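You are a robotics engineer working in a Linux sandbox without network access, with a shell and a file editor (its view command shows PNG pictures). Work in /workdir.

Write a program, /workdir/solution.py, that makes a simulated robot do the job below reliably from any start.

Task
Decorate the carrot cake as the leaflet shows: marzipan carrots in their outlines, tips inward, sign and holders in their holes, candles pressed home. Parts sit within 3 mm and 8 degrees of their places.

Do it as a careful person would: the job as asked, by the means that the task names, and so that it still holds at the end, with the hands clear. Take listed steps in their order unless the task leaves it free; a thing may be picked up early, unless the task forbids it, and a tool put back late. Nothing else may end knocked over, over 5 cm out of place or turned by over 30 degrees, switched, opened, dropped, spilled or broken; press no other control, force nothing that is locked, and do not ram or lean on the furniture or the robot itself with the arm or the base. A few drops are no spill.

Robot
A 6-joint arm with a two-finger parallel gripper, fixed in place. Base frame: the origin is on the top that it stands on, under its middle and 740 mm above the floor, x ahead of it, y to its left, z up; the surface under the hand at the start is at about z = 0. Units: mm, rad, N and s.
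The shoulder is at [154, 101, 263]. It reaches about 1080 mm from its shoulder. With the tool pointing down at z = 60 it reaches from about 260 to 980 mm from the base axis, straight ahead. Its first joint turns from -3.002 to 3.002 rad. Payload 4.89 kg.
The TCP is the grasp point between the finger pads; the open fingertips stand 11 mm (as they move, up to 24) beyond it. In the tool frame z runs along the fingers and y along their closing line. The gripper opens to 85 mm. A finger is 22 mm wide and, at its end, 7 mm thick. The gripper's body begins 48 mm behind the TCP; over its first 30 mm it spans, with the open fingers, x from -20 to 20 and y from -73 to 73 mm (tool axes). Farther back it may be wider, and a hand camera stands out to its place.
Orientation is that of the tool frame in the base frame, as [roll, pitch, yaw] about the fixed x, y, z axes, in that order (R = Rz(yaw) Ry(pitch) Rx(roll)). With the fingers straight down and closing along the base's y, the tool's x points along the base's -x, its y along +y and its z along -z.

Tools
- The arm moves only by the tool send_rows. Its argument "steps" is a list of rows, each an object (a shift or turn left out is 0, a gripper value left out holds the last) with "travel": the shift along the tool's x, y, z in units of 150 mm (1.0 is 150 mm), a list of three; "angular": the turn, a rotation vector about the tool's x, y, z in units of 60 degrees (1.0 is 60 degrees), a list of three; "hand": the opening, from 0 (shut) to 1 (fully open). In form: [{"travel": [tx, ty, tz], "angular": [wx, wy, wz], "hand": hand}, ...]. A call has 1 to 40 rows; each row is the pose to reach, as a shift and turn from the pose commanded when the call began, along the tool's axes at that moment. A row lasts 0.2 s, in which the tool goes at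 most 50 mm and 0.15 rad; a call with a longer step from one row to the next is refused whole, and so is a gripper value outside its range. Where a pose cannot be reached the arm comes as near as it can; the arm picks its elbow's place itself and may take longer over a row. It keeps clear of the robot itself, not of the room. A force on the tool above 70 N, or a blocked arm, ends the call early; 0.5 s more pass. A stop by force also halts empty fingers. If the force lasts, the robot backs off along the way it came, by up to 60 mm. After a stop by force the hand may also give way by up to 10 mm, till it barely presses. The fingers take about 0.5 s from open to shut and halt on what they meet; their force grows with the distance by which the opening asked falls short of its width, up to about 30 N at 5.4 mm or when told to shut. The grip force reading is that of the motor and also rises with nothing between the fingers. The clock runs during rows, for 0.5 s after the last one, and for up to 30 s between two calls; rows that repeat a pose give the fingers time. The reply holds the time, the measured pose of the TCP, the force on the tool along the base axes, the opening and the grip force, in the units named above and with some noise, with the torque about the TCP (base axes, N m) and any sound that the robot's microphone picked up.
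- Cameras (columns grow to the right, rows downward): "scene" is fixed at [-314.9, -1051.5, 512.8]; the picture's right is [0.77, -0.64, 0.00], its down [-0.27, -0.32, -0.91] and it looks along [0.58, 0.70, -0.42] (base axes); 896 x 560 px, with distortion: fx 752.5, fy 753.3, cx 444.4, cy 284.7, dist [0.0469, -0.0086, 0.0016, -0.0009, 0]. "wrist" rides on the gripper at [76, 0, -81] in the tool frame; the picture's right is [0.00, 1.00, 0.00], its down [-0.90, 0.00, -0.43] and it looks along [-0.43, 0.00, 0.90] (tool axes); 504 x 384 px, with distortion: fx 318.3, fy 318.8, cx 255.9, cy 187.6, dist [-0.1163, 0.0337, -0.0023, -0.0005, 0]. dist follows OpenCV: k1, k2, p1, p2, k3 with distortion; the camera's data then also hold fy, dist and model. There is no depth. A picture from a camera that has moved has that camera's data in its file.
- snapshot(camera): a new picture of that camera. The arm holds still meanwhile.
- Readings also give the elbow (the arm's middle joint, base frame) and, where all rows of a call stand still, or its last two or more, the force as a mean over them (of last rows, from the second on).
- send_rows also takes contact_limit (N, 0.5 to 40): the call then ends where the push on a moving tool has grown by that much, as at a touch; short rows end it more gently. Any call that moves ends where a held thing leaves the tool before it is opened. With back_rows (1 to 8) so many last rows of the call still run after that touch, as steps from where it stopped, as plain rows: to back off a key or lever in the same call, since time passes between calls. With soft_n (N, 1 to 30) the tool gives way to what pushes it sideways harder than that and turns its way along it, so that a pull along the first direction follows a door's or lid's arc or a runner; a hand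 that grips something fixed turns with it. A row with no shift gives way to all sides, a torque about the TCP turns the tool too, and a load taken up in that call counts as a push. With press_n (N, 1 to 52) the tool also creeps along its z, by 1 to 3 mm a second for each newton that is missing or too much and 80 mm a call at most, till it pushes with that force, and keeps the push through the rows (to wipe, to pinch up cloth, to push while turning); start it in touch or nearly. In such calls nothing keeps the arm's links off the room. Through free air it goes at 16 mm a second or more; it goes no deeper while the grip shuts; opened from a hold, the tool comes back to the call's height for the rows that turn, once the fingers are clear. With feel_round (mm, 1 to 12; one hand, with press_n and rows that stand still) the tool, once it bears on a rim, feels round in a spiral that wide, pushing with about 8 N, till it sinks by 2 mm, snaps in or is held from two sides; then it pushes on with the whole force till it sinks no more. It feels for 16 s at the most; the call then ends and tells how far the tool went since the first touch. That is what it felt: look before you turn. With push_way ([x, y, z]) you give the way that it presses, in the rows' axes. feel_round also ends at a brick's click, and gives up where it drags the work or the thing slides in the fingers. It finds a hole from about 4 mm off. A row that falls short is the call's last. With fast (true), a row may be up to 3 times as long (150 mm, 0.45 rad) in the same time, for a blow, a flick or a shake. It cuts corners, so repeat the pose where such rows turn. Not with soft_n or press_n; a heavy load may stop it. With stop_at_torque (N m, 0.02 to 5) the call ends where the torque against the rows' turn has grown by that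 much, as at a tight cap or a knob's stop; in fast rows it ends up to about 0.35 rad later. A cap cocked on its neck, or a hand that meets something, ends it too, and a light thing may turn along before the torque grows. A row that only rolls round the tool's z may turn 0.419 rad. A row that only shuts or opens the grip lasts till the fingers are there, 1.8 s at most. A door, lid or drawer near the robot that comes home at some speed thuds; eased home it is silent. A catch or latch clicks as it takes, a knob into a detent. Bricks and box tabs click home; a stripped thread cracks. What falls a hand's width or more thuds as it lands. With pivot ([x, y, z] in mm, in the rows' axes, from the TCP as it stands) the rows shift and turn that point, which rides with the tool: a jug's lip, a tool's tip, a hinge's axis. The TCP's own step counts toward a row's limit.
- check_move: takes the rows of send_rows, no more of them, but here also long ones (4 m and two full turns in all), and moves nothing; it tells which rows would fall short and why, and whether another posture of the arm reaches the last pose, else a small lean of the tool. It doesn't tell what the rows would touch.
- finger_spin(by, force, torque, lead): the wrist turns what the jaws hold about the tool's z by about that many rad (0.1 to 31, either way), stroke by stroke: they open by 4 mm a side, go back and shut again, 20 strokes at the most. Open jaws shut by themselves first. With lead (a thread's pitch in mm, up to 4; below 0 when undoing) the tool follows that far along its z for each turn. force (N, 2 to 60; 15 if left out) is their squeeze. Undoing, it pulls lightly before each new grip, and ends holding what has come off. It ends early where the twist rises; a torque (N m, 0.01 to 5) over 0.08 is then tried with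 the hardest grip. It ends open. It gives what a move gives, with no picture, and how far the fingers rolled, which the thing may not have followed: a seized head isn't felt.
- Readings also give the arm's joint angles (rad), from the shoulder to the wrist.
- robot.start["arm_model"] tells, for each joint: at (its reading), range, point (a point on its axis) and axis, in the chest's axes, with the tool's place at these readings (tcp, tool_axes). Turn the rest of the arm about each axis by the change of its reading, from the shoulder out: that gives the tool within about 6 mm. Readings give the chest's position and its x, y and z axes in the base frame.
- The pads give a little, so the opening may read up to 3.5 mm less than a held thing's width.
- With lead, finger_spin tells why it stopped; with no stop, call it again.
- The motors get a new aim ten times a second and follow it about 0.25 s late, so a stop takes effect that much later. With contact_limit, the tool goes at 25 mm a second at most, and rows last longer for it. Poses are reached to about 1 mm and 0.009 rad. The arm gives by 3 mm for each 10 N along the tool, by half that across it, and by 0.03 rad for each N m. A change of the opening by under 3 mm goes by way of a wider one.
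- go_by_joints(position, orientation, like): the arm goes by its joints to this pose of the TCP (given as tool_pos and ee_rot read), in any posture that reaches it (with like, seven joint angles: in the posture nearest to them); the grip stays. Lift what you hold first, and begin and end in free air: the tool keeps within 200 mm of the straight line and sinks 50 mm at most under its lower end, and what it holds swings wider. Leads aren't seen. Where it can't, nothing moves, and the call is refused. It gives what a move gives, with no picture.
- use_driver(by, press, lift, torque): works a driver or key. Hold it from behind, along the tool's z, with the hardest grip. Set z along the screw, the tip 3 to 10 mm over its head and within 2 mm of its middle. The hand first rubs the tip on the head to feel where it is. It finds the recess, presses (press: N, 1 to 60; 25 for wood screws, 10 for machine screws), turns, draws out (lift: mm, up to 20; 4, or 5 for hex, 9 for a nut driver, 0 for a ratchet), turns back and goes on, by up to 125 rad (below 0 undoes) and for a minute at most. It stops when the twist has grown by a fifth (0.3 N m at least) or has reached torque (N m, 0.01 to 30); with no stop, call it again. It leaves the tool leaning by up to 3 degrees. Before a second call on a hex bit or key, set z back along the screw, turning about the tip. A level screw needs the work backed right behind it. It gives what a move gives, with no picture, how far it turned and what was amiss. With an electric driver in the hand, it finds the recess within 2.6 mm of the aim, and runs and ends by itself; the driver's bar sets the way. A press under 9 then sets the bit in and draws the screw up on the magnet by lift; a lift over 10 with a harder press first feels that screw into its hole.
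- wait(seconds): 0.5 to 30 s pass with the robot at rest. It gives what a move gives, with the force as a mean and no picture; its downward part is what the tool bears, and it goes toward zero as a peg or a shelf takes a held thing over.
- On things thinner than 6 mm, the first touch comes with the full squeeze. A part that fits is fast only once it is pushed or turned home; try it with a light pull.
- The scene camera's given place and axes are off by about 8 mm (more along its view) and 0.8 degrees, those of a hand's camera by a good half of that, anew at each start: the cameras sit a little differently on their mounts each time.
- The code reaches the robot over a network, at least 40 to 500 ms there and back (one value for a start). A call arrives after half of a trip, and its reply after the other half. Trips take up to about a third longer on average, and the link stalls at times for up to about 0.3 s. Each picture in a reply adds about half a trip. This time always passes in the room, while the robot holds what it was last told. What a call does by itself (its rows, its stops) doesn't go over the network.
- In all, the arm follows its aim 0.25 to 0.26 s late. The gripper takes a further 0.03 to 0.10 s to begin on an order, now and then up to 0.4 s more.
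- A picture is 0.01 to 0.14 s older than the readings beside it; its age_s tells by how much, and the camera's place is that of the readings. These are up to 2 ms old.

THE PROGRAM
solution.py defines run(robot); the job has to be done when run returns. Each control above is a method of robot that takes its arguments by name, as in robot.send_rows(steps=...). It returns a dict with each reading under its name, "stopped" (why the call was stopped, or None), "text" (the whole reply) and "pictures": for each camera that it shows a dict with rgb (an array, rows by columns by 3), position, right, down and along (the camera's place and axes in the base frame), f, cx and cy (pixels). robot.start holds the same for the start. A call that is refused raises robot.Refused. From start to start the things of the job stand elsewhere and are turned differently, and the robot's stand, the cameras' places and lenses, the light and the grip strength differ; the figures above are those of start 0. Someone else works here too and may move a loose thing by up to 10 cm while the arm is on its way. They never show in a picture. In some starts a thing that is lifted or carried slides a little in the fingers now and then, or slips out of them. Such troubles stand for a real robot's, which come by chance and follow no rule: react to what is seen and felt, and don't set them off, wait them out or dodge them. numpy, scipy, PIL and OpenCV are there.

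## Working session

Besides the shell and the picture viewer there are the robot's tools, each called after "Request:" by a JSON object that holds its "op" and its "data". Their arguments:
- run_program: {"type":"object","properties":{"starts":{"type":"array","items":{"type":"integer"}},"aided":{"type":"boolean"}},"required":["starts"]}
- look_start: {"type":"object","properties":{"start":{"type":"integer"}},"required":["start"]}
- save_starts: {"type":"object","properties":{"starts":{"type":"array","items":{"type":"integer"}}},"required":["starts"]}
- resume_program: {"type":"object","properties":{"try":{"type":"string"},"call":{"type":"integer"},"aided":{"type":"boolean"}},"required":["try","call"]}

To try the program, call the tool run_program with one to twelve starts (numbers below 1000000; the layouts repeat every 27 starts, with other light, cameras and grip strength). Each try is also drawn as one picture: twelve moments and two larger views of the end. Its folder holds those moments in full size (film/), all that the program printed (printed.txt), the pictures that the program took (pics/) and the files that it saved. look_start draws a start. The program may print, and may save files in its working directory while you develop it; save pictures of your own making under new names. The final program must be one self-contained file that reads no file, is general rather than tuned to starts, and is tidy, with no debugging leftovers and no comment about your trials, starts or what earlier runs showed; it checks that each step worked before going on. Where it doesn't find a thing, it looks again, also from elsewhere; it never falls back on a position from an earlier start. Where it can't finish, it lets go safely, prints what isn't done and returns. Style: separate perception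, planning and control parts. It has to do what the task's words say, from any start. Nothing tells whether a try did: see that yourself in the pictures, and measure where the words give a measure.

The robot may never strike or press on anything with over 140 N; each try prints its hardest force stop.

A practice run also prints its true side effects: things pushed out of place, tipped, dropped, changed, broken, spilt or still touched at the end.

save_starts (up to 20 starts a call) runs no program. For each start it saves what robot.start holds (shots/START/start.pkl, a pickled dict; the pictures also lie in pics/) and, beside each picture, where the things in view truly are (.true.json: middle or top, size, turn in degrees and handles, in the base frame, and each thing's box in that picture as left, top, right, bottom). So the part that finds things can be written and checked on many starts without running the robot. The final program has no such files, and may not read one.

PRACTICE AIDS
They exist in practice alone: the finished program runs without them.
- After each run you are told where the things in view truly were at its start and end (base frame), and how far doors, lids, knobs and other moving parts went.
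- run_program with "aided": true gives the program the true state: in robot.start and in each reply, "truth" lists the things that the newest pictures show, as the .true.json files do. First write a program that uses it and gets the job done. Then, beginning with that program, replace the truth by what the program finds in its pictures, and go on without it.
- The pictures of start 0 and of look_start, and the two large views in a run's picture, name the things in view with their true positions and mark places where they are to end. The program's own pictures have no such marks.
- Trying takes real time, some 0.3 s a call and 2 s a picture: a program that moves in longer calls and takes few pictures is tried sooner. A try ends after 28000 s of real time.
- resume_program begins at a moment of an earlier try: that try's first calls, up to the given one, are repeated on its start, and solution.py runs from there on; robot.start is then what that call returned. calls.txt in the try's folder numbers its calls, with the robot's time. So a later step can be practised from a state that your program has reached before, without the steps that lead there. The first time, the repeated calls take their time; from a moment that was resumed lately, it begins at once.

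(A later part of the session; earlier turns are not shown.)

```bash
cd /workdir && ls src dev && wc -l src/*
```

```text
dev:
ba0.py
ba1.py
base0.py
base1.py
build.py
cal.pkl
carrot_fits.pkl
carrots.pkl
casts.pkl
crops.py
drop.py
e1.py
e2.py
e3.py
e4.py
e5.py
e6.py
ed.py
ev.sh
ex1.py
ex2.py
ex3.py
ex4.py
ex5.py
ex6.py
fit_rolls.py
fit_rolls2.py
fit_shape.py
held.pkl
ih.py
lay.py
lib.py
mk_carrots.py
mk_held.py
mk_rolls.py
mont.py
probe.py
probe2.py
rec.py
rect0.py
rolls.pkl
shots.py
solution_012.py
src_015
stop_holder.py
stop_sign.py
survey.py
t.py
t34.py
t_26.py
t_41.py
t_board.py
t_c2.py
t_c3.py
t_cal.py
t_cast.py
t_dbg.py
t_dbg2.py
t_det.py
t_ex2.py
t_exam.py
t_fp.py
t_h2.py
t_h3.py
t_held.py
t_hold.py
t_lie.py
t_lie2.py
t_lie3.py
t_map.py
t_plan.py
t_pr2.py
t_prof.py
t_roll0.py
t_roll1.py
t_roll2.py
t_roll3.py
t_roll4.py
t_roll5.py
t_s1.py
t_seat.py
t_shade.py
t_shade2.py
t_shape.py
t_start.py
t_start2.py
t_surv.py
t_why.py
truth.py
worlds.pkl

src:
00_head.py
10_hand.py
15_things.py
16_kinds.py
17_world.py
20_view.py
22_find.py
24_parts.py
30_plan_arm.py
32_plan_path.py
34_plan_grasp.py
40_arm.py
50_scout.py
60_hands.py
   174 src/00_head.py
    56 src/10_hand.py
    44 src/15_things.py
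   163 src/16_kinds.py
    94 src/17_world.py
   204 src/20_view.py
   194 src/22_find.py
   248 src/24_parts.py
    75 src/30_plan_arm.py
   156 src/32_plan_path.py
   351 src/34_plan_grasp.py
   110 src/40_arm.py
   313 src/50_scout.py
   298 src/60_hands.py
  2480 total
```

```bash
cd /workdir && cat src/00_head.py src/10_hand.py src/15_things.py src/16_kinds.py src/17_world.py
```

```text
"""Decorates the carrot cake in the leaflet's order: carrots, holders, sign, candles.

The file has five parts: geometry, the shapes of things, perception, planning and control, and ends
with the job itself. Lengths are in mm, angles in rad, and a pose is a 4 x 4 matrix.
"""
import re
from contextlib import suppress
from dataclasses import dataclass, field, replace
from functools import cached_property, lru_cache
from itertools import chain, islice, product
from typing import Callable

import cv2
import numpy as np
from scipy import ndimage
from scipy.spatial import ConvexHull, KDTree
from scipy.spatial.transform import Rotation

# ======================================================================================
# Geometry
# ======================================================================================

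X, Y, Z = np.eye(3)
DEG = np.pi / 180


def unit(v):
    v = np.asarray(v, float)
    return v / np.maximum(np.linalg.norm(v, axis=-1, keepdims=True), 1e-9)


def dot(a, b):
    return np.sum(a * b, axis=-1)


def pose_of(rotation, position):
    """Pose(s) from rotation matrices and positions, which broadcast."""
    rotation, position = np.asarray(rotation, float), np.asarray(position, float)
    pose = np.zeros(np.broadcast_shapes(rotation.shape[:-2], position.shape[:-1]) + (4, 4))
    pose[..., :3, :3], pose[..., :3, 3], pose[..., 3, 3] = rotation, position, 1
    return pose


def shift(vector):
    return pose_of(np.eye(3), vector)


def turn(axis, angle=1.0):
    """Turn(s) about an axis through the origin; without an angle, the axis is a rotation vector."""
    vector = np.asarray(angle, float)[..., None] * np.asarray(axis, float)
    matrix = Rotation.from_rotvec(vector.reshape(-1, 3)).as_matrix()
    return pose_of(matrix.reshape(vector.shape + (3,)), np.zeros(3))


def inverse(pose):
    rotation = np.swapaxes(pose[..., :3, :3], -1, -2)
    return pose_of(rotation, -(rotation @ pose[..., :3, 3:])[..., 0])


def carry(pose, points):
    """Points of a frame, given in the frame in which its pose is given."""
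    points = np.asarray(points, float)
    if points.ndim == 1:
        return pose[..., :3, :3] @ points + pose[..., :3, 3]
    return points @ np.swapaxes(pose[..., :3, :3], -1, -2) + pose[..., None, :3, 3]


def nudged(pose, step):
    """The pose, shifted by step[:3] and turned by step[3:], both in its own axes."""
    return pose @ shift(step[:3]) @ turn(step[3:6])


def rotation_vector(pose):
    return Rotation.from_matrix(pose[..., :3, :3]).as_rotvec()


def angle_between(a, b):
    return np.arccos(np.clip(dot(unit(a), unit(b)), -1, 1))


def gap(a, b):
    return float(np.linalg.norm(np.asarray(a) - b))


def alike(a, b, distance, angle):
    """Whether poses are less than a distance and an angle apart."""
    trace = np.sum(a[..., :3, :3] * b[..., :3, :3], axis=(-1, -2))
    return (np.linalg.norm((a - b)[..., :3, 3], axis=-1) < distance) & (trace > 1 + 2 * np.cos(angle))


def straight(start, goal, stride):
    """Poses from after the start to the goal, at most `stride` mm and 0.1 rad apart."""
    move = inverse(start) @ goal
    count = int(max(np.linalg.norm(move[:3, 3]) / stride, np.linalg.norm(rotation_vector(move)) / 0.1)) + 1
    shares = np.arange(1, count + 1)[:, None] / count
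    return start @ shift(shares * move[:3, 3]) @ turn(shares * rotation_vector(move))


def frame_along(z_axis, position):
    """A pose with the given z axis and a level y axis."""
    z_axis = unit(z_axis)
    y_axis = unit(np.cross(Z, z_axis)) if abs(z_axis[2]) < 0.9999 else Y
    return pose_of(np.stack([np.cross(y_axis, z_axis), y_axis, z_axis], axis=1), position)


def grid(*axes):
    return np.array(list(product(*axes)), float)


def corners(low, high):
    return grid(*zip(low, high))


def circle(radius, height=0.0, count=24):
    angle = np.arange(count) * 2 * np.pi / count
    return np.stack([radius * np.cos(angle), radius * np.sin(angle), np.full(count, height)], axis=1)


def lathe(*stations):
    """Points on circles round z, one for each (radius, height)."""
    return np.concatenate([circle(radius, height) for radius, height in stations])


def beads(start, end, radius, count):
    """A row of spheres (x, y, z, radius)."""
    return np.c_[np.linspace(start, end, count), np.full(count, float(radius))]


@dataclass
class Solid:
    """A box (three half sizes), or a cylinder round z (two); a tube has its wall's middle at `ring`."""

    pose: np.ndarray
    half: np.ndarray
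    ring: float = 0.0

    @classmethod
    def box(cls, frame, low, high):
        return cls(frame @ shift(np.add(low, high) / 2), np.subtract(high, low) / 2)

    @classmethod
    def cylinder(cls, frame, radius, low, high, ring=0.0):
        return cls(frame @ shift([0, 0, (low + high) / 2]), np.array([radius, (high - low) / 2]), ring)

    def moved(self, frame):
        return Solid(frame @ self.pose, self.half, self.ring)

    def points(self):
        """A few points all over the surface."""
        if len(self.half) == 3:
            return carry(self.pose, grid(*[(-1, 0, 1)] * 3) * self.half)
        return carry(self.pose, np.concatenate([circle(self.half[0], end * self.half[1], 8) for end in (-1, 0, 1)]))

    def distance(self, points):
        """Signed distance of points from the surface."""
        local = self.pose[:3, :3].T @ points.reshape(-1, 3).T - (self.pose[:3, 3] @ self.pose[:3, :3])[:, None]
        if len(self.half) == 2:
            local = np.stack([np.sqrt(local[0] ** 2 + local[1] ** 2) - self.ring, local[2]])
        over = np.abs(local) - self.half[:, None]
        outside = np.sqrt(np.sum(np.maximum(over, 0) ** 2, axis=0))
        return (outside + np.minimum(over.max(axis=0), 0)).reshape(points.shape[:-1])


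def clearance(solids, clouds, most, radii=0.0):
    """How far each cloud of points (or of spheres) keeps from all solids, cut off at `most`."""
    flat = clouds.reshape(-1, *clouds.shape[-2:])
    middles = (flat[:, 0] + flat[:, -1] + flat[:, flat.shape[1] // 2]) / 3
    reach = np.max(np.linalg.norm(flat - middles[:, None], axis=-1) + radii, axis=-1)
    least = np.full(len(flat), float(most))
    for solid in solids:
        near = solid.distance(middles) - reach < least
        if near.any():
            least[near] = np.minimum(least[near], (solid.distance(flat[near]) - radii).min(axis=-1))
    return least.reshape(clouds.shape[:-2])

# ======================================================================================
# Shapes: the robot
# ======================================================================================

FULL_OPENING = 85.0
PAD_HALF_WIDTH = 11.0
PAD_LENGTH = 37.5
CAMERA_MOUNT = shift([76.9, 0, -82.9]) @ turn(Y, -25.5 * DEG) @ turn(Z, 90 * DEG)
TOOL_DOWN = turn(Y, np.pi)
ROBOT_STAND = [Solid.box(np.eye(4), [-120, -220, 60], [160, 120, 100]),
               Solid.cylinder(np.eye(4), 125, 0, 60),
               Solid.cylinder(shift([60, 0, 0]), 76, 100, 330),
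               Solid.cylinder(shift([-75, -180, 0]), 30, 100, 1200)]


def fingertip(opening):
    """How far the fingertips stand beyond the TCP."""
    return 23.9 - 57 + np.sqrt(57 ** 2 - (opening / 2 - 6.5) ** 2)


def both_fingers(points):
    return np.concatenate([points, points * np.r_[1, -1, np.ones(points.shape[1] - 2)]])


def finger_boxes(opening):
    """Pad, finger and knuckle on the tool's +y side, as (low, high) corners."""
    inner, tip = opening / 2, fingertip(opening)
    return [([-PAD_HALF_WIDTH, inner, tip - PAD_LENGTH], [PAD_HALF_WIDTH, inner + 7, tip]),
            ([-PAD_HALF_WIDTH, inner + 7, tip - PAD_LENGTH], [PAD_HALF_WIDTH, inner + 13.5, tip - 6]),
            ([-15, inner, tip - 58], [15, inner + 31, tip - PAD_LENGTH])]


@lru_cache(maxsize=None)
def finger_points(opening):
    """Points on the surface of both fingers; the tips' eight corners come first."""
    inner, tip = opening / 2, fingertip(opening)
    across, edges = np.linspace(-PAD_HALF_WIDTH, PAD_HALF_WIDTH, 7), [-PAD_HALF_WIDTH, PAD_HALF_WIDTH]
    levels = tip - np.array([6, 11, 17, 23, 30, 37])
    rest = np.concatenate([grid(across[1:-1], [inner, inner + 7], [tip]),
                           grid(across[::2], [inner + 13.5], levels),
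                           grid(edges, [inner, inner + 7], levels)])
    return np.concatenate([both_fingers(grid(edges, [inner, inner + 7], [tip])), both_fingers(rest)])


@lru_cache(maxsize=None)
def hand_spheres(opening):
    """Spheres that cover the hand behind its fingers, camera included."""
    inner, tip = opening / 2, fingertip(opening)
    knuckle, elbow = [inner + 24, tip - 48], [55 + 0.08 * opening, -67 - 0.22 * opening]
    side = [beads([x, inner + 8, tip - 45], [x, *knuckle], 9, 3) for x in (-8, 8)]
    side += [beads([x, *knuckle], [x, *elbow], 10, 5) for x in (-8, 8)]
    side += [beads([0, 12, -66], [0, 24, -84], 23, 2), beads([0, inner + 8, tip - 58], [0, 14, -75], 17, 2),
             beads([-42, 8, -91], [-42, 8, -108], 17, 2), beads([79, 7, -98], [58, 0, -113], 20, 2)]
    return np.concatenate([both_fingers(np.concatenate(side)), beads([0, 0, -118], [0, 0, -178], 42, 3)])



# ======================================================================================
# Shapes: the board and the cake
# ======================================================================================

# The board's frame lies on the table under its middle, x toward the leaflet and y toward the paper.
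BOARD_HALF = np.array([150.0, 235.0])
BOARD_TOP = 10.0
PAPER = np.array([[-131.0, 135.0], [49.0, 225.0]])
RACK_HOLES_X = (-105, -50, 5, 60)
CANDLE_RACK_Y = -210
SIGN_STAND = np.array([97.0, 180.0])
WORK_AREA = np.array([[-350.0, -450.0], [175.0, 430.0]])
CLUTTER_HEIGHT = 105.0


def furniture(board):
    """The board, its racks, the leaflet and the room behind it."""
    leaflet = board @ shift([163, 0, 0]) @ turn(Y, 27 * DEG)
    return [Solid.box(board, [*-BOARD_HALF, -20], [*BOARD_HALF, BOARD_TOP]),
            Solid.box(board, [-121, -165, 0], [76, -135, 31]),
            Solid.box(board, [-121, -225, 0], [76, -195, 22]),
            Solid.box(board, [82, 145, 0], [112, 215, 26]),
            Solid.box(leaflet, [0, -212, 0], [30, 212, 300]),
            Solid.box(board, [355, -1500, 0], [600, 1500, 1500]),
            Solid.box(board, [135, -1500, 620], [600, 1500, 1500])]


# The cake's frame lies on its axis, level with the middle of its rings, x toward the sign's holes.
RING_LEVEL = 68.8
RING_RADIUS = 6.5
ICING_LEVEL = -2.0
OUTLINE_LEVEL = -0.3
HOLDER_HOLES = np.array([[38.18, 38.18, 0], [38.18, -38.18, 0], [-38.18, -38.18, 0], [-38.18, 38.18, 0]])
SIGN_HOLES = np.array([[64.0, 18, 0], [64.0, -18, 0]])
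RINGS = np.concatenate([HOLDER_HOLES, SIGN_HOLES])
OUTLINE_HEADINGS = (90 * DEG, 180 * DEG, 270 * DEG)
OUTLINE = np.array([[18, 0], [20, 5], [52, 11.2], [70, 10.5], [70, -10.5], [52, -11.2], [20, -5]])
CAKE_SOLIDS = [Solid.cylinder(np.eye(4), 105, -RING_LEVEL, -54),
               Solid.cylinder(np.eye(4), 82, -RING_LEVEL, ICING_LEVEL),
               Solid.cylinder(np.eye(4), 4.5, ICING_LEVEL, 4.5, ring=77.5),
               *(Solid.cylinder(shift(ring), RING_RADIUS, ICING_LEVEL, 1) for ring in RINGS)]
TABLE = Solid.box(np.eye(4), [-2000, -2000, -100], [2000, 2000, 0])


# ======================================================================================
# Shapes: the decorations, each in a frame whose z is up when it sits on the cake
# ======================================================================================


@dataclass(eq=False)
class Grip:
    """A way to pinch a thing: along a frame's y axis, touching it on a stretch of that frame's z axis."""

    frame: np.ndarray
    length: float
    width: float
    spins: dict             # the turns about that stretch (degrees) that will do, with their costs
    thickness: float = 0.0  # how wide a flat face the pads meet
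    firmness: float = 1.0


@dataclass(eq=False)
class Kind:
    """A sort of decoration."""

    name: str
    colour: str             # the colour by which it is spotted
    pieces: list            # its convex pieces, as (colour, points on the surface)
    solids: list            # what the hand keeps clear of
    middles: list           # where its origin may be, seen from the middle of its patch of colour
    rests: list             # turns in which it can lie on a level surface
    leans: list             # turns in which it may lie against something
    grips: list             # ways to pinch it, best first
    seats: list             # its places in the cake's frame
    leeway: tuple           # how far (mm, degrees) it may seem to be off its seat
    depth: float            # how far it goes into its seat
    drops: dict             # heights above its seat at which it may be let go, with their costs
    awkward: Callable       # how badly it will lie when let go, by the upward direction in its frame
    round: bool = False     # whether it is alike all round its z axis
    homes: tuple = ()       # the places in the board's frame at which it stands at first
    flips: tuple = ()       # turns that leave its outline as it is
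    sticks: tuple = ()      # the ends of its thin parts, which tell those turns apart

    @cached_property
    def points(self):
        return np.concatenate([points for _, points in self.pieces])

    @cached_property
    def skin(self):
        return np.concatenate([solid.points() for solid in self.solids])

    @cached_property
    def shell(self):
        """Points all over its surface, about 3 mm apart."""
        corners_of = np.concatenate([points[ConvexHull(points).simplices] for _, points in self.pieces])
        points = np.linspace(corners_of, np.roll(corners_of, 1, axis=1), 30).reshape(-1, 3)
        return points[np.unique(np.round(points / 3), axis=0, return_index=True)[1]]

    @cached_property
    def halves(self):
        """The shell on either side of the origin, along the thing's length."""
        ahead = self.shell[:, np.ptp(self.shell, axis=0).argmax()] > -1
        return [self.shell[ahead], self.shell[~ahead]]

    def height(self, up):
        """How high its origin is above a surface on which it lies with a direction of its frame upward."""
        return -(up @ self.points.T).min(axis=-1)


def carrot_section(x, radius):
    """A slice of the carrot, which is flattened underneath."""
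    y, z, _ = circle(radius).T
    return np.c_[np.full(len(y), x), y, np.maximum(z + 0.76 * radius, 0) - 6.5]


def carrot_leaf(side):
    root, end = np.array([8.4, 0.9 * side, -0.3]), np.array([15.9, 4.4 * side, -0.3])
    return carry(frame_along(end - root, root), lathe((1.7, 0), (1.7, gap(root, end))))


def carrot_awkwardness(up):
    """A carrot falls flat unless it is rolled too far; from a steep pitch it tumbles."""
    roll, pitch = np.arctan2(np.abs(up[..., 1]), up[..., 2]) / DEG, angle_between(up, X) / DEG - 90
    return np.minimum(roll / 25, 1.5) + ((pitch + roll / 12) / 25) ** 2


def holder_awkwardness(up):
    """A holder falls on its side unless its cup is far down."""
    tilt = angle_between(up, Z) / DEG
    return np.abs(tilt - 90) / 30 + 4 * (tilt > 108)


def sign_awkwardness(up):
    """The sign is best taken up again if it falls with its lettering upward."""
    tilt = angle_between(up, -X) / DEG
    return np.where(tilt < 70, tilt / 35, 8 + np.abs(tilt - 180) / 35)


ANY_SPIN = dict.fromkeys(range(0, 360, 15), 0.0)
FLAT_SPIN = {0: 0.0, 180: 0.0}

CARROT_MIDDLE = -5.0
CARROT_LEVEL = -0.5
CARROT_GIRTH = np.array([4.5, 0, -0.6])
CARROT_RADIUS = 7.8
CARROT_TAPER = 0.16
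CARROT = Kind(
    "carrot", "orange",
    pieces=[("orange", np.concatenate([carrot_section(*station) for station in
                                       ((-26.1, 1.5), (-22.5, 3.4), (4.5, CARROT_RADIUS), (7.2, 7), (9.5, 4.6))])),
            *(("green", carrot_leaf(side)) for side in (-1, 0, 1))],
    solids=[Solid.box(np.eye(4), [-10, -8, -6.5], [17, 8, 6.5]), Solid.box(np.eye(4), [-27, -5, -6.5], [-10, 5, 2])],
    middles=[[0, 0, 0], [4, 0, 0]],
    rests=[np.eye(4), turn(X, np.pi) @ turn(Y, 11.5 * DEG)],
    leans=[turn(X, angle * DEG) for angle in (-135, -110, -60, 60, 110, 135)],
    grips=[Grip(shift([2, 0, 0]) @ turn(Y, 90 * DEG), 10, 16,
                {spin + half: abs(spin) / 30 for spin in (-45, -30, -15, 0, 15, 30, 45) for half in (0, 180)}),
           Grip(shift([2, 0, 0]) @ turn(Y, 90 * DEG), 10, 14,
                {spin + half: abs(spin) / 20 for spin in (-24, -12, 0, 12, 24) for half in (90, 270)})],
    seats=[turn(Z, heading) @ shift([44 - CARROT_MIDDLE, 0, CARROT_LEVEL + 6.5]) for heading in OUTLINE_HEADINGS],
    leeway=(2.0, 6), depth=0, drops={0: 0.0, 1.5: 1.0}, awkward=carrot_awkwardness)

HOLDER_TIP = -26.0
HOLDER = Kind(
    "holder", "white",
    pieces=[("white", lathe((8, 7), (8, -3.4), (6.6, -6))), ("white", lathe((2, -6), (2, -21.4), (0.7, HOLDER_TIP)))],
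    solids=[Solid.cylinder(np.eye(4), 8, -6, 7), Solid.cylinder(np.eye(4), 2, HOLDER_TIP, -6)],
    middles=[[0, 0, 0]],
    rests=[turn(Y, 90 * DEG), turn(Y, np.pi), np.eye(4)],
    leans=[turn(Y, angle * DEG) for angle in (40, 65, 115, 140)],
    grips=[Grip(shift([0, 0, 1.5]), 11, 16, ANY_SPIN), Grip(shift([0, 0, -17]), 9, 4, ANY_SPIN),
           Grip(shift([0, 0, -9.5]) @ turn(Y, 90 * DEG) @ turn(Z, 90 * DEG), 3, 33, FLAT_SPIN, firmness=0.3)],
    seats=[shift(hole + 7.2 * Z) for hole in HOLDER_HOLES],
    leeway=(2.5, 12), depth=20, drops={0: 0.0, 3: 0.2, 6: 0.6}, awkward=holder_awkwardness, round=True)

SIGN_FOOT = -58.0
SIGN = Kind(
    "sign", "pink",
    pieces=[("pink", corners([-2, -35, -18], [2, 35, 18]))],
    solids=[Solid.box(np.eye(4), [-2, -35, -18], [2, 35, 18]),
            Solid.box(np.eye(4), [-1.5, -20, SIGN_FOOT], [1.5, 20, -18])],
    middles=grid([0], [-26, -13, 0, 13, 26], [-10, 0, 10]),
    rests=[turn(Y, 90 * DEG), turn(Y, -90 * DEG)],
    leans=[turn(Y, 50 * DEG), turn(X, 35 * DEG) @ turn(Y, 90 * DEG)],
    grips=[Grip(shift([0, 0, 5]) @ turn(Z, 90 * DEG), 22, 4, FLAT_SPIN), Grip(np.eye(4), 12, 70, FLAT_SPIN, 4)],
    seats=[shift(SIGN_HOLES.mean(axis=0) + 33.2 * Z)],
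    leeway=(3.5, 8), depth=26, drops={0: 0.0, 5: 0.5}, awkward=sign_awkwardness,
    homes=(shift([*SIGN_STAND, BOARD_TOP - SIGN_FOOT]),),
    flips=tuple(turn(axis, np.pi) for axis in (X, Y, Z)), sticks=tuple(([0, y, -22], [0, y, -52]) for y in (-18, 18)))

CANDLE_FOOT = -31.0
CANDLE = Kind(
    "candle", "blue",
    pieces=[("stripes", lathe((4, CANDLE_FOOT), (4, 27), (1.8, 31)))],
    solids=[Solid.cylinder(np.eye(4), 4, CANDLE_FOOT, 31), Solid.cylinder(np.eye(4), 0.6, 31, 37)],
    middles=grid([0], [0], np.arange(-28, 29, 7)),
    rests=[turn(Y, 90 * DEG), np.eye(4)],
    leans=[turn(Y, 75 * DEG), turn(Y, 105 * DEG)],
    grips=[Grip(shift([0, 0, height]), length, 8, ANY_SPIN) for height, length in ((14, 22), (0, 10), (-20, 10))],
    seats=[seat @ shift([0, 0, -2 - CANDLE_FOOT]) for seat in HOLDER.seats],
    leeway=(4.5, 9), depth=9, drops={0: 0.0}, awkward=lambda up: 5 * np.abs(up[..., 2]), round=True,
    homes=tuple(shift([x, CANDLE_RACK_Y, BOARD_TOP - CANDLE_FOOT]) for x in RACK_HOLES_X),
    flips=(turn(Y, np.pi),), sticks=(([0, 0, 32.5], [0, 0, 36]),))

LEAFLET_ORDER = (CARROT, HOLDER, SIGN, CANDLE)


@dataclass(eq=False)
class Part:
    """A thing to put on the cake. Its seat is the place on the cake in which it was seen to sit."""

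    kind: Kind
    pose: np.ndarray
    seat: int = None
    sure: bool = True
    failures: int = 0
    tried: tuple = ()       # the tool's poses in which it has been pinched or shoved

    @property
    def position(self):
        return self.pose[:3, 3]


@dataclass
class World:
    """What is known of the things on the table; the pose of the held one is in the tool's frame."""

    board: np.ndarray = None
    cake: np.ndarray = None
    parts: list = field(default_factory=list)
    held: Part = None

    def loose(self, kind):
        return [part for part in self.parts if part.kind is kind and part.seat is None]

    def seated(self, kind=None):
        return [part for part in self.parts if kind in (None, part.kind) and part.seat is not None]

    def lacking(self):
        """The kinds of the things that the cake still lacks, one by one in the leaflet's order."""
        return [kind for kind in LEAFLET_ORDER for _ in self.free_seats(kind)]

    def move_cake(self, pose):
        for part in self.seated():
            part.pose = pose @ inverse(self.cake) @ part.pose
        self.cake = pose

    def free_seats(self, kind):
        return sorted(set(range(len(kind.seats))) - {part.seat for part in self.seated(kind)})

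    def sockets(self, kind):
        """The poses in which a loose thing may stand in a hole."""
        seats = [self.cake @ kind.seats[seat] for seat in self.free_seats(kind) if kind.depth]
        return seats + [self.board @ home for home in kind.homes]

    def on_cake(self, part):
        return gap(part.position, self.cake[:3, 3]) < 85

    def put_in(self, part, seat):
        part.pose, part.seat, part.sure = self.cake @ part.kind.seats[seat], seat, True

    def fits_seat(self, kind, pose, seat, proud=2.5):
        """Whether a thing in a pose is in a place on the cake, standing out by `proud` mm at most."""
        off = inverse(self.cake @ kind.seats[seat]) @ pose
        turned = angle_between(off[:3, 2], Z) if kind.round else np.linalg.norm(rotation_vector(off))
        return np.hypot(*off[:2, 3]) < kind.leeway[0] and -4 < off[2, 3] < proud and turned < kind.leeway[1] * DEG

    def seat_under(self, part):
        """The free hole in which a loose thing stands, if it does."""
        return next((seat for seat in self.free_seats(part.kind)
                     if part.kind.depth and self.fits_seat(part.kind, part.pose, seat, part.kind.depth - 3)), None)

    def fixtures(self):
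        board = [] if self.board is None else furniture(self.board)
        cake = [] if self.cake is None else [solid.moved(self.cake) for solid in CAKE_SOLIDS]
        return [TABLE, *board, *cake]

    def solids(self, *without):
        parts = [part for part in self.parts if part not in without]
        return self.fixtures() + [solid.moved(part.pose) for part in parts for solid in part.kind.solids]

    def near(self, kind, point, reach):
        """The known parts of a kind within reach of a point, nearest first."""
        parts = [part for part in self.parts if part.kind is kind and gap(part.position, point) < reach]
        return sorted(parts, key=lambda part: gap(part.position, point))

    def in_sight(self, eyes, points, without=(), skip=2.0, margin=-0.3):
        """Whether the lines from points toward eyes are free, but for their first `skip` mm."""
        steps = skip + np.linspace(0, 11.5, 18)[:, None] ** 2
        lines = points[..., None, :] + unit(eyes - points)[..., None, :] * steps
        unsure = [part for part in self.parts if not part.sure]
        return clearance(self.solids(*without, *unsure)[1:] + ROBOT_STAND, lines, margin + 1) > margin

    def ground(self, points):
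        """The height of the table, board, racks or cake under or over points."""
        levels = np.arange(0, 90.0)
        columns = points[..., None, :] * [1, 1, 0] + levels[:, None] * Z
        inside = [solid.distance(columns) < 0.5 for solid in self.fixtures()]
        return np.max(levels * np.any(inside, axis=0), axis=-1)
```

```bash
cd /workdir && cat src/20_view.py src/22_find.py
```

```text
# ======================================================================================
# Perception
# ======================================================================================


def ramp(values, low, high):
    """0 at `low`, 1 at `high`, and level beyond them."""
    return np.clip((values - low) / (high - low), 0, 1)


def band(values, middle, width):
    """1 within `width` of the middle, and 0 beyond twice that."""
    return ramp(np.abs(values - middle), 2 * width, width)


# Colours go by brightness and by tones: the logarithms of red and of blue over green, 0 for white.
TABLE_TONES = np.array([-0.10, -0.025])
COLOURS = {
    "wood": lambda light, red, blue: band(red, 0.29, 0.11) * band(blue, -0.38, 0.14),
    "table": lambda light, red, blue: ramp(red, -0.02, -0.06) * band(blue, -0.03, 0.08) * ramp(light, 40, 70),
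    "cream": lambda light, red, blue: band(red, 0.03, 0.06) * band(blue, -0.06, 0.08) * ramp(light, 90, 130),
    "ring": lambda light, red, blue: ramp(red - blue, 0.33, 0.83) * ramp(red, 0.06, 0.18),
    "outline": lambda light, red, blue: ramp(-red - blue, 0.12, 0.85) * ramp(red, 0.04, -0.02),
    "orange": lambda light, red, blue: ramp(red, 0.38, 0.58) * ramp(blue, -0.3, -0.55),
    "green": lambda light, red, blue: ramp(red, -0.05, -0.3) * ramp(blue, -0.15, -0.35),
    "pink": lambda light, red, blue: ramp(red, 0.15, 0.45) * ramp(blue, 0.0, 0.2),
    "blue": lambda light, red, blue: ramp(blue - red, 0.3, 0.55),
    "stripes": lambda light, red, blue: np.maximum(ramp(blue - red, 0.15, 0.3), COLOURS["white"](light, red, blue)),
    "white": lambda light, red, blue: (ramp(red, -0.075, -0.03) * ramp(red, 0.16, 0.07) * ramp(light, 25, 50)
                                       * ramp(blue + 0.8 * np.maximum(red - 0.02, 0), -0.055, -0.02)
                                       * ramp(blue, 0.1, 0.05)),
}


class View:
    """A picture with its camera's lens and pose."""

    def __init__(self, picture, tool=None, opening=None, mount=None):
        self.rgb = picture["rgb"].astype(np.float32)
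        self.focal = np.array([picture["f"], picture.get("fy", picture["f"])])
        self.centre = np.array([picture["cx"], picture["cy"]])
        self.lens = np.array(picture.get("dist", np.zeros(5)), float)
        self.size = np.array(self.rgb.shape[1::-1])
        self.tool, self.opening = tool, opening
        self.cast, self.colours = np.array([0.02, -0.05]), {}
        if tool is None:
            axes = np.stack([picture[name] for name in ("right", "down", "along")], axis=1)
            self.camera = pose_of(Rotation.from_matrix(axes).as_matrix(), picture["position"])
        else:
            self.camera = tool @ mount

    @property
    def eye(self):
        return self.camera[:3, 3]

    def project(self, points, camera=None):
        """Pixels of points; those far outside the field of view land far outside the picture."""
        camera = self.camera if camera is None else camera
        local = (points - camera[:3, 3]) @ camera[:3, :3]
        x, y = np.moveaxis(local[..., :2] / np.maximum(local[..., 2:], 1e-3), -1, 0)
        k1, k2, p1, p2, k3 = self.lens
        square = np.minimum(x * x + y * y, 1.6)
        gain = 1 + square * (k1 + square * (k2 + square * k3)) + 2 * np.clip(p1 * y + p2 * x, -0.1, 0.1)
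        return self.centre + self.focal * np.stack([x * gain + p2 * square, y * gain + p1 * square], axis=-1)

    def rays(self, pixels):
        (fx, fy), (cx, cy) = self.focal, self.centre
        matrix = np.array([[fx, 0, cx], [0, fy, cy], [0, 0, 1]])
        flat = cv2.undistortPoints(np.array(pixels, float).reshape(-1, 1, 2), matrix, self.lens)[:, 0]
        return unit(np.c_[flat, np.ones(len(flat))] @ self.camera[:3, :3].T)

    def on_level(self, pixels, height):
        rays = self.rays(pixels)
        return self.eye + rays * (height - self.eye[2]) / np.minimum(rays[:, 2:], -1e-3)

    def scale(self, point):
        """Pixels for each mm at a point."""
        return self.focal[0] / max((point - self.eye) @ self.camera[:3, 2], 1.0)

    @staticmethod
    def read(image, pixels):
        """Values between the pixels of an image, 0 outside it."""
        where = np.clip(pixels, -9, 9999).astype(np.float32).reshape(-1, pixels.shape[-2], 2)
        values = cv2.remap(image, where, None, cv2.INTER_LINEAR)
        return values.reshape(pixels.shape[:-1] + image.shape[2:])

    @cached_property
    def tones(self):
        """Brightness, and the logarithms of red and of blue over green."""
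        red, green, blue = np.moveaxis(cv2.GaussianBlur(self.rgb, (0, 0), 0.6) + 4, -1, 0)
        return green, np.log(red / green), np.log(blue / green)

    def colour(self, name):
        """How well each pixel fits a colour, from 0 to 1."""
        key = (name, *self.cast)
        if key not in self.colours:
            light, red, blue = self.tones
            fit = COLOURS[name](light, red - self.cast[0], blue - self.cast[1])
            if name == "white":
                fit = np.where(self.rgb.max(axis=-1) > 251, self._highlights(), fit)
            self.colours[key] = fit.astype(np.float32)
        return self.colours[key]

    def _highlights(self):
        """Overexposed patches that are too small to be the paper or the icing."""
        glaring = (self.rgb.max(axis=-1) > 251).astype(np.uint8)
        size = int(22 * self.focal[0] / max(self.eye[2] - 20, 100))
        wide = cv2.morphologyEx(glaring, cv2.MORPH_OPEN, cv2.getStructuringElement(cv2.MORPH_ELLIPSE, (size, size)))
        _, patches = cv2.connectedComponents(glaring)
        return ~np.isin(patches, patches[wide > 0]) & (self.rgb.min(axis=-1) > 225)

    def uncovered(self, shapes, margin):
        """1 where none of some convex shapes, each given by points, comes within `margin` pixels."""
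        mask = np.ones(self.rgb.shape[:2], np.uint8)
        for points in shapes:
            if np.all((points - self.eye) @ self.camera[:3, 2] > 5):
                cv2.fillConvexPoly(mask, cv2.convexHull(np.round(self.project(points)).astype(np.int32)), 0)
        return cv2.erode(mask, np.ones((2 * margin + 1,) * 2, np.uint8)).astype(np.float32)

    @cached_property
    def clear(self):
        """1 where the hand does not hide the view, else 0."""
        if self.tool is None:
            return self.uncovered([], 0)
        boxes = [corners(low, high) for low, high in finger_boxes(self.opening)]
        boxes += [box * [1, -1, 1] for box in boxes] + [corners([-20, -66, -70], [20, 66, -46])]
        return self.uncovered([carry(self.tool, box) for box in boxes], 4)


@dataclass
class Marks:
    """Points of a thing that a view shows at some pixels, as measured along some directions."""

    view: View
    points: np.ndarray
    pixels: np.ndarray
    directions: np.ndarray
    weight: float = 1.0

    def misfit(self, pose):
        return dot(self.view.project(carry(pose, self.points)) - self.pixels, self.directions)

    def slopes(self, pose, frame):
        """How the misfit grows as the thing shifts and turns along a frame's axes."""
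        points = carry(pose, self.points)
        moved = self.view.project(points + 0.01 * frame[:3, :3].T[:, None]) - self.view.project(points)
        along = dot(moved, self.directions).T / 0.01
        return np.c_[along, np.cross(carry(inverse(frame), points), along)]


@dataclass
class Belief:
    """A pose that a thing is thought to have, with spreads of shift and turn along a frame's axes."""

    pose: np.ndarray
    spread: np.ndarray
    axes: np.ndarray = field(default_factory=lambda: np.eye(4))

    def rows(self, pose):
        """Slopes and misfits, for nudges of the pose."""
        to_axes = self.axes[:3, :3].T
        off = np.r_[to_axes @ (pose - self.pose)[:3, 3], to_axes @ rotation_vector(pose @ inverse(self.pose))]
        spread = np.asarray(self.spread, float)
        return np.kron(np.eye(2), to_axes @ pose[:3, :3]) / spread[:, None], off / spread


def robust_weights(marks, misfit, tolerance):
    return marks.weight / np.sqrt(1 + (misfit / tolerance) ** 2)


def solve(rows):
    """The step that removes most of the misfit, for pairs of slopes and misfits."""
    slopes, misfits = map(np.concatenate, zip(*rows))
    return -np.linalg.lstsq(slopes, misfits, rcond=None)[0]


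def adjust(pose, all_marks, belief, tolerance):
    """The pose that best agrees with marks and belief; misfits beyond `tolerance` px count for less."""
    for _ in range(2):
        rows = [belief.rows(pose)]
        for marks in all_marks:
            misfit = marks.misfit(pose)
            weights = robust_weights(marks, misfit, tolerance)
            rows.append((marks.slopes(pose, pose) * weights[:, None], misfit * weights))
        pose = nudged(pose, solve(rows))
    return pose


def along_polygon(vertices, spacing):
    """Evenly spaced points on a closed polygon, and its direction at each."""
    points, directions = [], []
    for a, b in zip(vertices, np.roll(vertices, -1, axis=0)):
        count = max(round(gap(a, b) / spacing), 1)
        points.append(a + (b - a) * ((np.arange(count) + 0.5) / count)[:, None])
        directions.append(np.tile(unit(b - a), (count, 1)))
    return np.concatenate(points), np.concatenate(directions)


def normals_in(view, points, directions):
    """Unit vectors in the picture at right angles to lines through points."""
    along = unit(view.project(points + 0.1 * directions) - view.project(points))
    return along[:, ::-1] * [1, -1]


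class Plan:
    """Colour evidence from some views, laid out on a level plane."""

    def __init__(self, views, colours, middle, reach, cell):
        self.cell, steps = cell, np.arange(-reach, reach + cell / 2, cell)
        self.points = middle + np.stack(np.broadcast_arrays(steps[None], steps[:, None], 0), axis=-1)
        total, count = 0, 0
        for view in views:
            pixels = view.project(self.points)
            layers = np.stack([view.clear * view.colour(name) for name in colours] + [view.clear], axis=-1)
            values = view.read(layers, pixels)
            total, count = total + values[..., :-1], count + values[..., -1:]
        self.evidence = (total / np.maximum(count, 1)).astype(np.float32)

    def match(self, pattern, radius, turns):
        """The pose at which a pattern (points -> weights of the colours) fits best, and its score."""
        half = int(radius / self.cell)
        steps = np.arange(-half, half + 1) * self.cell
        flat = np.stack(np.meshgrid(steps, steps), axis=-1)
        best = (-np.inf, None)
        for angle in np.arange(turns) * 2 * np.pi / turns:
            weights = pattern(flat @ turn(Z, angle)[:2, :2]).astype(np.float32)
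            scores = cv2.matchTemplate(self.evidence, weights, cv2.TM_CCORR) / np.maximum(weights, 0).sum()
            _, score, _, (column, row) = cv2.minMaxLoc(scores)
            if score > best[0]:
                best = (score, shift(self.points[row + half, column + half]) @ turn(Z, angle))
        return best[1], best[0]


def within(points, low, high):
    return np.all((points > low) & (points < high), axis=-1)


def board_pattern(points):
    """Weights of wood, table and cream round the board's middle."""
    board, paper = within(points, -BOARD_HALF, BOARD_HALF), within(points, *PAPER)
    border = within(points, -BOARD_HALF - 50, BOARD_HALF + 50) & ~board
    leaflet = border & within(points, [BOARD_HALF[0], -200], [np.inf, 200])
    areas = np.stack([board & ~paper, paper, border & ~leaflet, leaflet], axis=-1)
    return areas @ np.array([[1, -1, 0], [-1, -1, 1], [-1, 0.3, 0], [-0.5, -0.5, 0.5]])


def find_board(views):
    """The board's rough pose, or None."""
    plan = Plan(views, ("wood", "table", "cream"), np.array([300, 0, BOARD_TOP]), 1050, 5.0)
    pose, score = plan.match(board_pattern, 350, 120)
    return shift([0, 0, -BOARD_TOP]) @ pose if score > 0.25 else None


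def border_marks(view, world, reach):
    """Where the wood ends at the board's edge and at the paper, sought up to `reach` mm to either side."""
    marks, steps = [], np.linspace(-reach - 2, reach + 2, 41)
    for (low, high), sense, step_down in (((-BOARD_HALF, BOARD_HALF), 1, BOARD_TOP), (PAPER, -1, 0)):
        points, directions = along_polygon(corners([*low, BOARD_TOP], [*high, BOARD_TOP])[[0, 4, 6, 2]], 10)
        outward = sense * np.cross(directions, Z)
        points[:, 2] -= step_down * (dot(carry(inverse(world.board), view.eye) - points, outward) > 0)
        pixels = view.project(carry(world.board, points[:, None] + outward[:, None] * steps[:, None]))
        wood = view.read(view.colour("wood"), pixels)
        fall = np.minimum(wood[:, :-8], wood[:, 2:-6]) - np.maximum(wood[:, 6:-2], wood[:, 8:])
        fall = np.maximum(fall - 0.5, 0) * (view.read(view.clear, pixels).min(axis=1, keepdims=True) > 0.5)
        fall *= np.abs(np.arange(fall.shape[1]) - fall.argmax(axis=1)[:, None]) < 4
        found = points + outward * (fall @ steps[4:-4] / np.maximum(fall.sum(axis=1), 1e-6))[:, None]
        placed = carry(world.board, points)
        seen = (fall.sum(axis=1) > 0) & world.in_sight(view.eye, placed + Z)
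        normals = normals_in(view, placed, directions @ world.board[:3, :3].T)
        marks.append(Marks(view, points[seen], view.project(carry(world.board, found))[seen], normals[seen]))
    return [some for some in marks if len(some.points)]


def fit_board(views, world):
    """The board's pose near the believed one, and the count of marks that bear it out."""
    belief, trial = Belief(world.board, [15, 15, 0.01, 1e-5, 1e-5, 0.03]), World(world.board, world.cake)
    for reach in (60, 40, 25, 12, 6, 4):
        marks = [some for view in views for some in border_marks(view, trial, reach)]
        trial.board = adjust(trial.board, marks, belief, reach / 5)
    return trial.board, sum(np.sum(np.abs(some.misfit(trial.board)) < 3) for some in marks)


def colour_cast(views, board=None):
    """The tones that white has in these views, as told by the table, which is less red than all round it."""
    points, samples = grid(np.arange(-200, 1000, 8), np.arange(-900, 600, 8), [0]), []
    if board is not None:
        local = carry(inverse(board), points)[:, :2]
        points = points[within(local, *WORK_AREA) & ~within(local, -BOARD_HALF - 40, BOARD_HALF + 40)]
    for view in views:
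        pixels = view.project(points)
        light, red, blue = (view.read(tone, pixels) for tone in view.tones)
        samples.append(np.c_[red, blue][(view.read(view.clear, pixels) > 0.9) & (light > 60) & (light < 245)])
    samples = np.concatenate(samples)
    if len(samples) < 50:
        return views[0].cast
    return np.median(samples[samples[:, 0] < np.percentile(samples[:, 0], 20) + 0.05], axis=0) - TABLE_TONES


def outline_points(spacing):
    """Points on the three outlines in the cake's frame, and the lines' directions there."""
    points, directions = along_polygon(np.c_[OUTLINE, np.full(len(OUTLINE), OUTLINE_LEVEL)], spacing)
    turns = turn(Z, np.array(OUTLINE_HEADINGS))
    return carry(turns, points).reshape(-1, 3), carry(turns, directions).reshape(-1, 3)


def cake_pattern(points):
    """Weights of ring, outline and cream on the cake's top; it may be decorated or bare."""
    ring = KDTree(RINGS[:, :2]).query(points)[0] < RING_RADIUS + 1
    line = KDTree(outline_points(1.0)[0][:, :2]).query(points)[0]
    icing = (np.linalg.norm(points, axis=-1) < 72) & ~ring & (line > 3)
    areas = np.stack([ring, line < 3, icing, icing & (line > 11)], axis=-1)
    return areas @ np.array([[4, 0, 0], [0, 6, 0], [0, -0.6, 0.15], [-0.8, 0, 0]])


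def spot_cake(view, near, reach):
    """The rough pose of what looks most like the cake within `reach` of a point, and its score."""
    middle = np.array([*near[:2], BOARD_TOP + RING_LEVEL])
    return Plan([view], ("ring", "outline", "cream"), middle, reach + 80, 2.5).match(cake_pattern, 75, 90)


def ring_marks(view, cake, free):
    """The middles of those rings that a view shows whole."""
    patch = grid(*[np.arange(-9, 9.1, 0.75)] * 2, [0])
    patch = patch[np.linalg.norm(patch, axis=1) < 9]
    middles = RINGS.copy()
    for _ in range(5):
        pixels = view.project(carry(cake, middles[:, None] + patch))
        weights = view.read(view.colour("ring"), pixels)
        middles += weights @ patch / np.maximum(weights.sum(axis=1, keepdims=True), 1)
    share = weights.mean(axis=1) / (RING_RADIUS / 9) ** 2
    whole = (view.read(free, pixels).min(axis=1) > 0.5) & (share > 0.65) & (share < 1.5)
    return Marks(view, np.repeat(RINGS[whole], 2, axis=0),
                 np.repeat(view.project(carry(cake, middles[whole])), 2, axis=0),
                 np.tile(np.eye(2), (whole.sum(), 1)), weight=3.0)


def outline_marks(view, cake, free, reach):
    """The middle of the outlines' piping, sought up to `reach` mm to either side."""
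    points, directions = outline_points(6.0)
    across, steps = np.cross(directions, Z), np.linspace(-reach, reach, 21)
    pixels = view.project(carry(cake, points[:, None] + across[:, None] * steps[:, None]))
    profile = view.read(view.colour("outline"), pixels)
    weights = np.maximum(profile - 0.5 * profile.max(axis=1, keepdims=True), 0)
    seen = (profile.max(axis=1) > 0.12) & (view.read(free, pixels).min(axis=1) > 0.5)
    seen &= weights[:, [0, -1]].max(axis=1) == 0
    found = points + across * (weights @ steps / np.maximum(weights.sum(axis=1), 1e-6))[:, None]
    normals = normals_in(view, carry(cake, points), directions @ cake[:3, :3].T)
    return Marks(view, points[seen], view.project(carry(cake, found))[seen], normals[seen])


def cake_marks(views, cake, covers, reach):
    """Marks on the cake's top wherever none of the convex shapes in `covers` hides it."""
    marks = []
    for view in views:
        free = view.clear * view.uncovered(covers, 1)
        marks += [ring_marks(view, cake, free), outline_marks(view, cake, free, reach)]
    return [some for some in marks if len(some.points)]


def fit_cake(views, belief, covers=()):
    """The cake's pose near a believed one, and the marks that bear it out."""
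    cake = belief.pose
    for reach, tolerance in ((7, 3), (6, 2), (5, 1), (3.5, 0.7), (3, 0.5)):
        marks = cake_marks(views, cake, covers, reach)
        cake = adjust(cake, marks, belief, tolerance)
    return cake, marks


def support(all_marks, pose):
    """The weighted count of marks that agree with a pose."""
    return sum(marks.weight * np.sum(np.abs(marks.misfit(pose)) < 1) for marks in all_marks)


def cake_alone(view, near):
    """The cake's pose by one close view of its bare top, and the marks; None if it is not there."""
    cake, marks = fit_cake([view], Belief(spot_cake(view, near, 130)[0], [10, 10, 6, 0.1, 0.1, 0.1]))
    return (cake, marks) if support(marks, cake) > 45 else None


def calibrate(views, all_marks, cake):
    """The camera's mount and the cake's pose that bring marks from several views into line."""
    mount = CAMERA_MOUNT
    nominal = Belief(CAMERA_MOUNT, [8, 8, 8, 0.015, 0.015, 0.015])
    for tolerance in (10, 10, 3, 1, 0.5, 0.5, 0.5):
        slopes, misfits = nominal.rows(mount)
        rows = [(np.c_[np.zeros((6, 6)), slopes], misfits)]
        for marks in all_marks:
            misfit = marks.misfit(cake)
            weights = robust_weights(marks, misfit, tolerance)
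            slopes = np.c_[marks.slopes(cake, cake), -marks.slopes(cake, marks.view.camera)]
            rows.append((slopes * weights[:, None], misfit * weights))
        step = solve(rows)
        cake, mount = nudged(cake, step[:6]), nudged(mount, step[6:])
        for view in views:
            view.camera = view.tool @ mount
    return mount, cake
```

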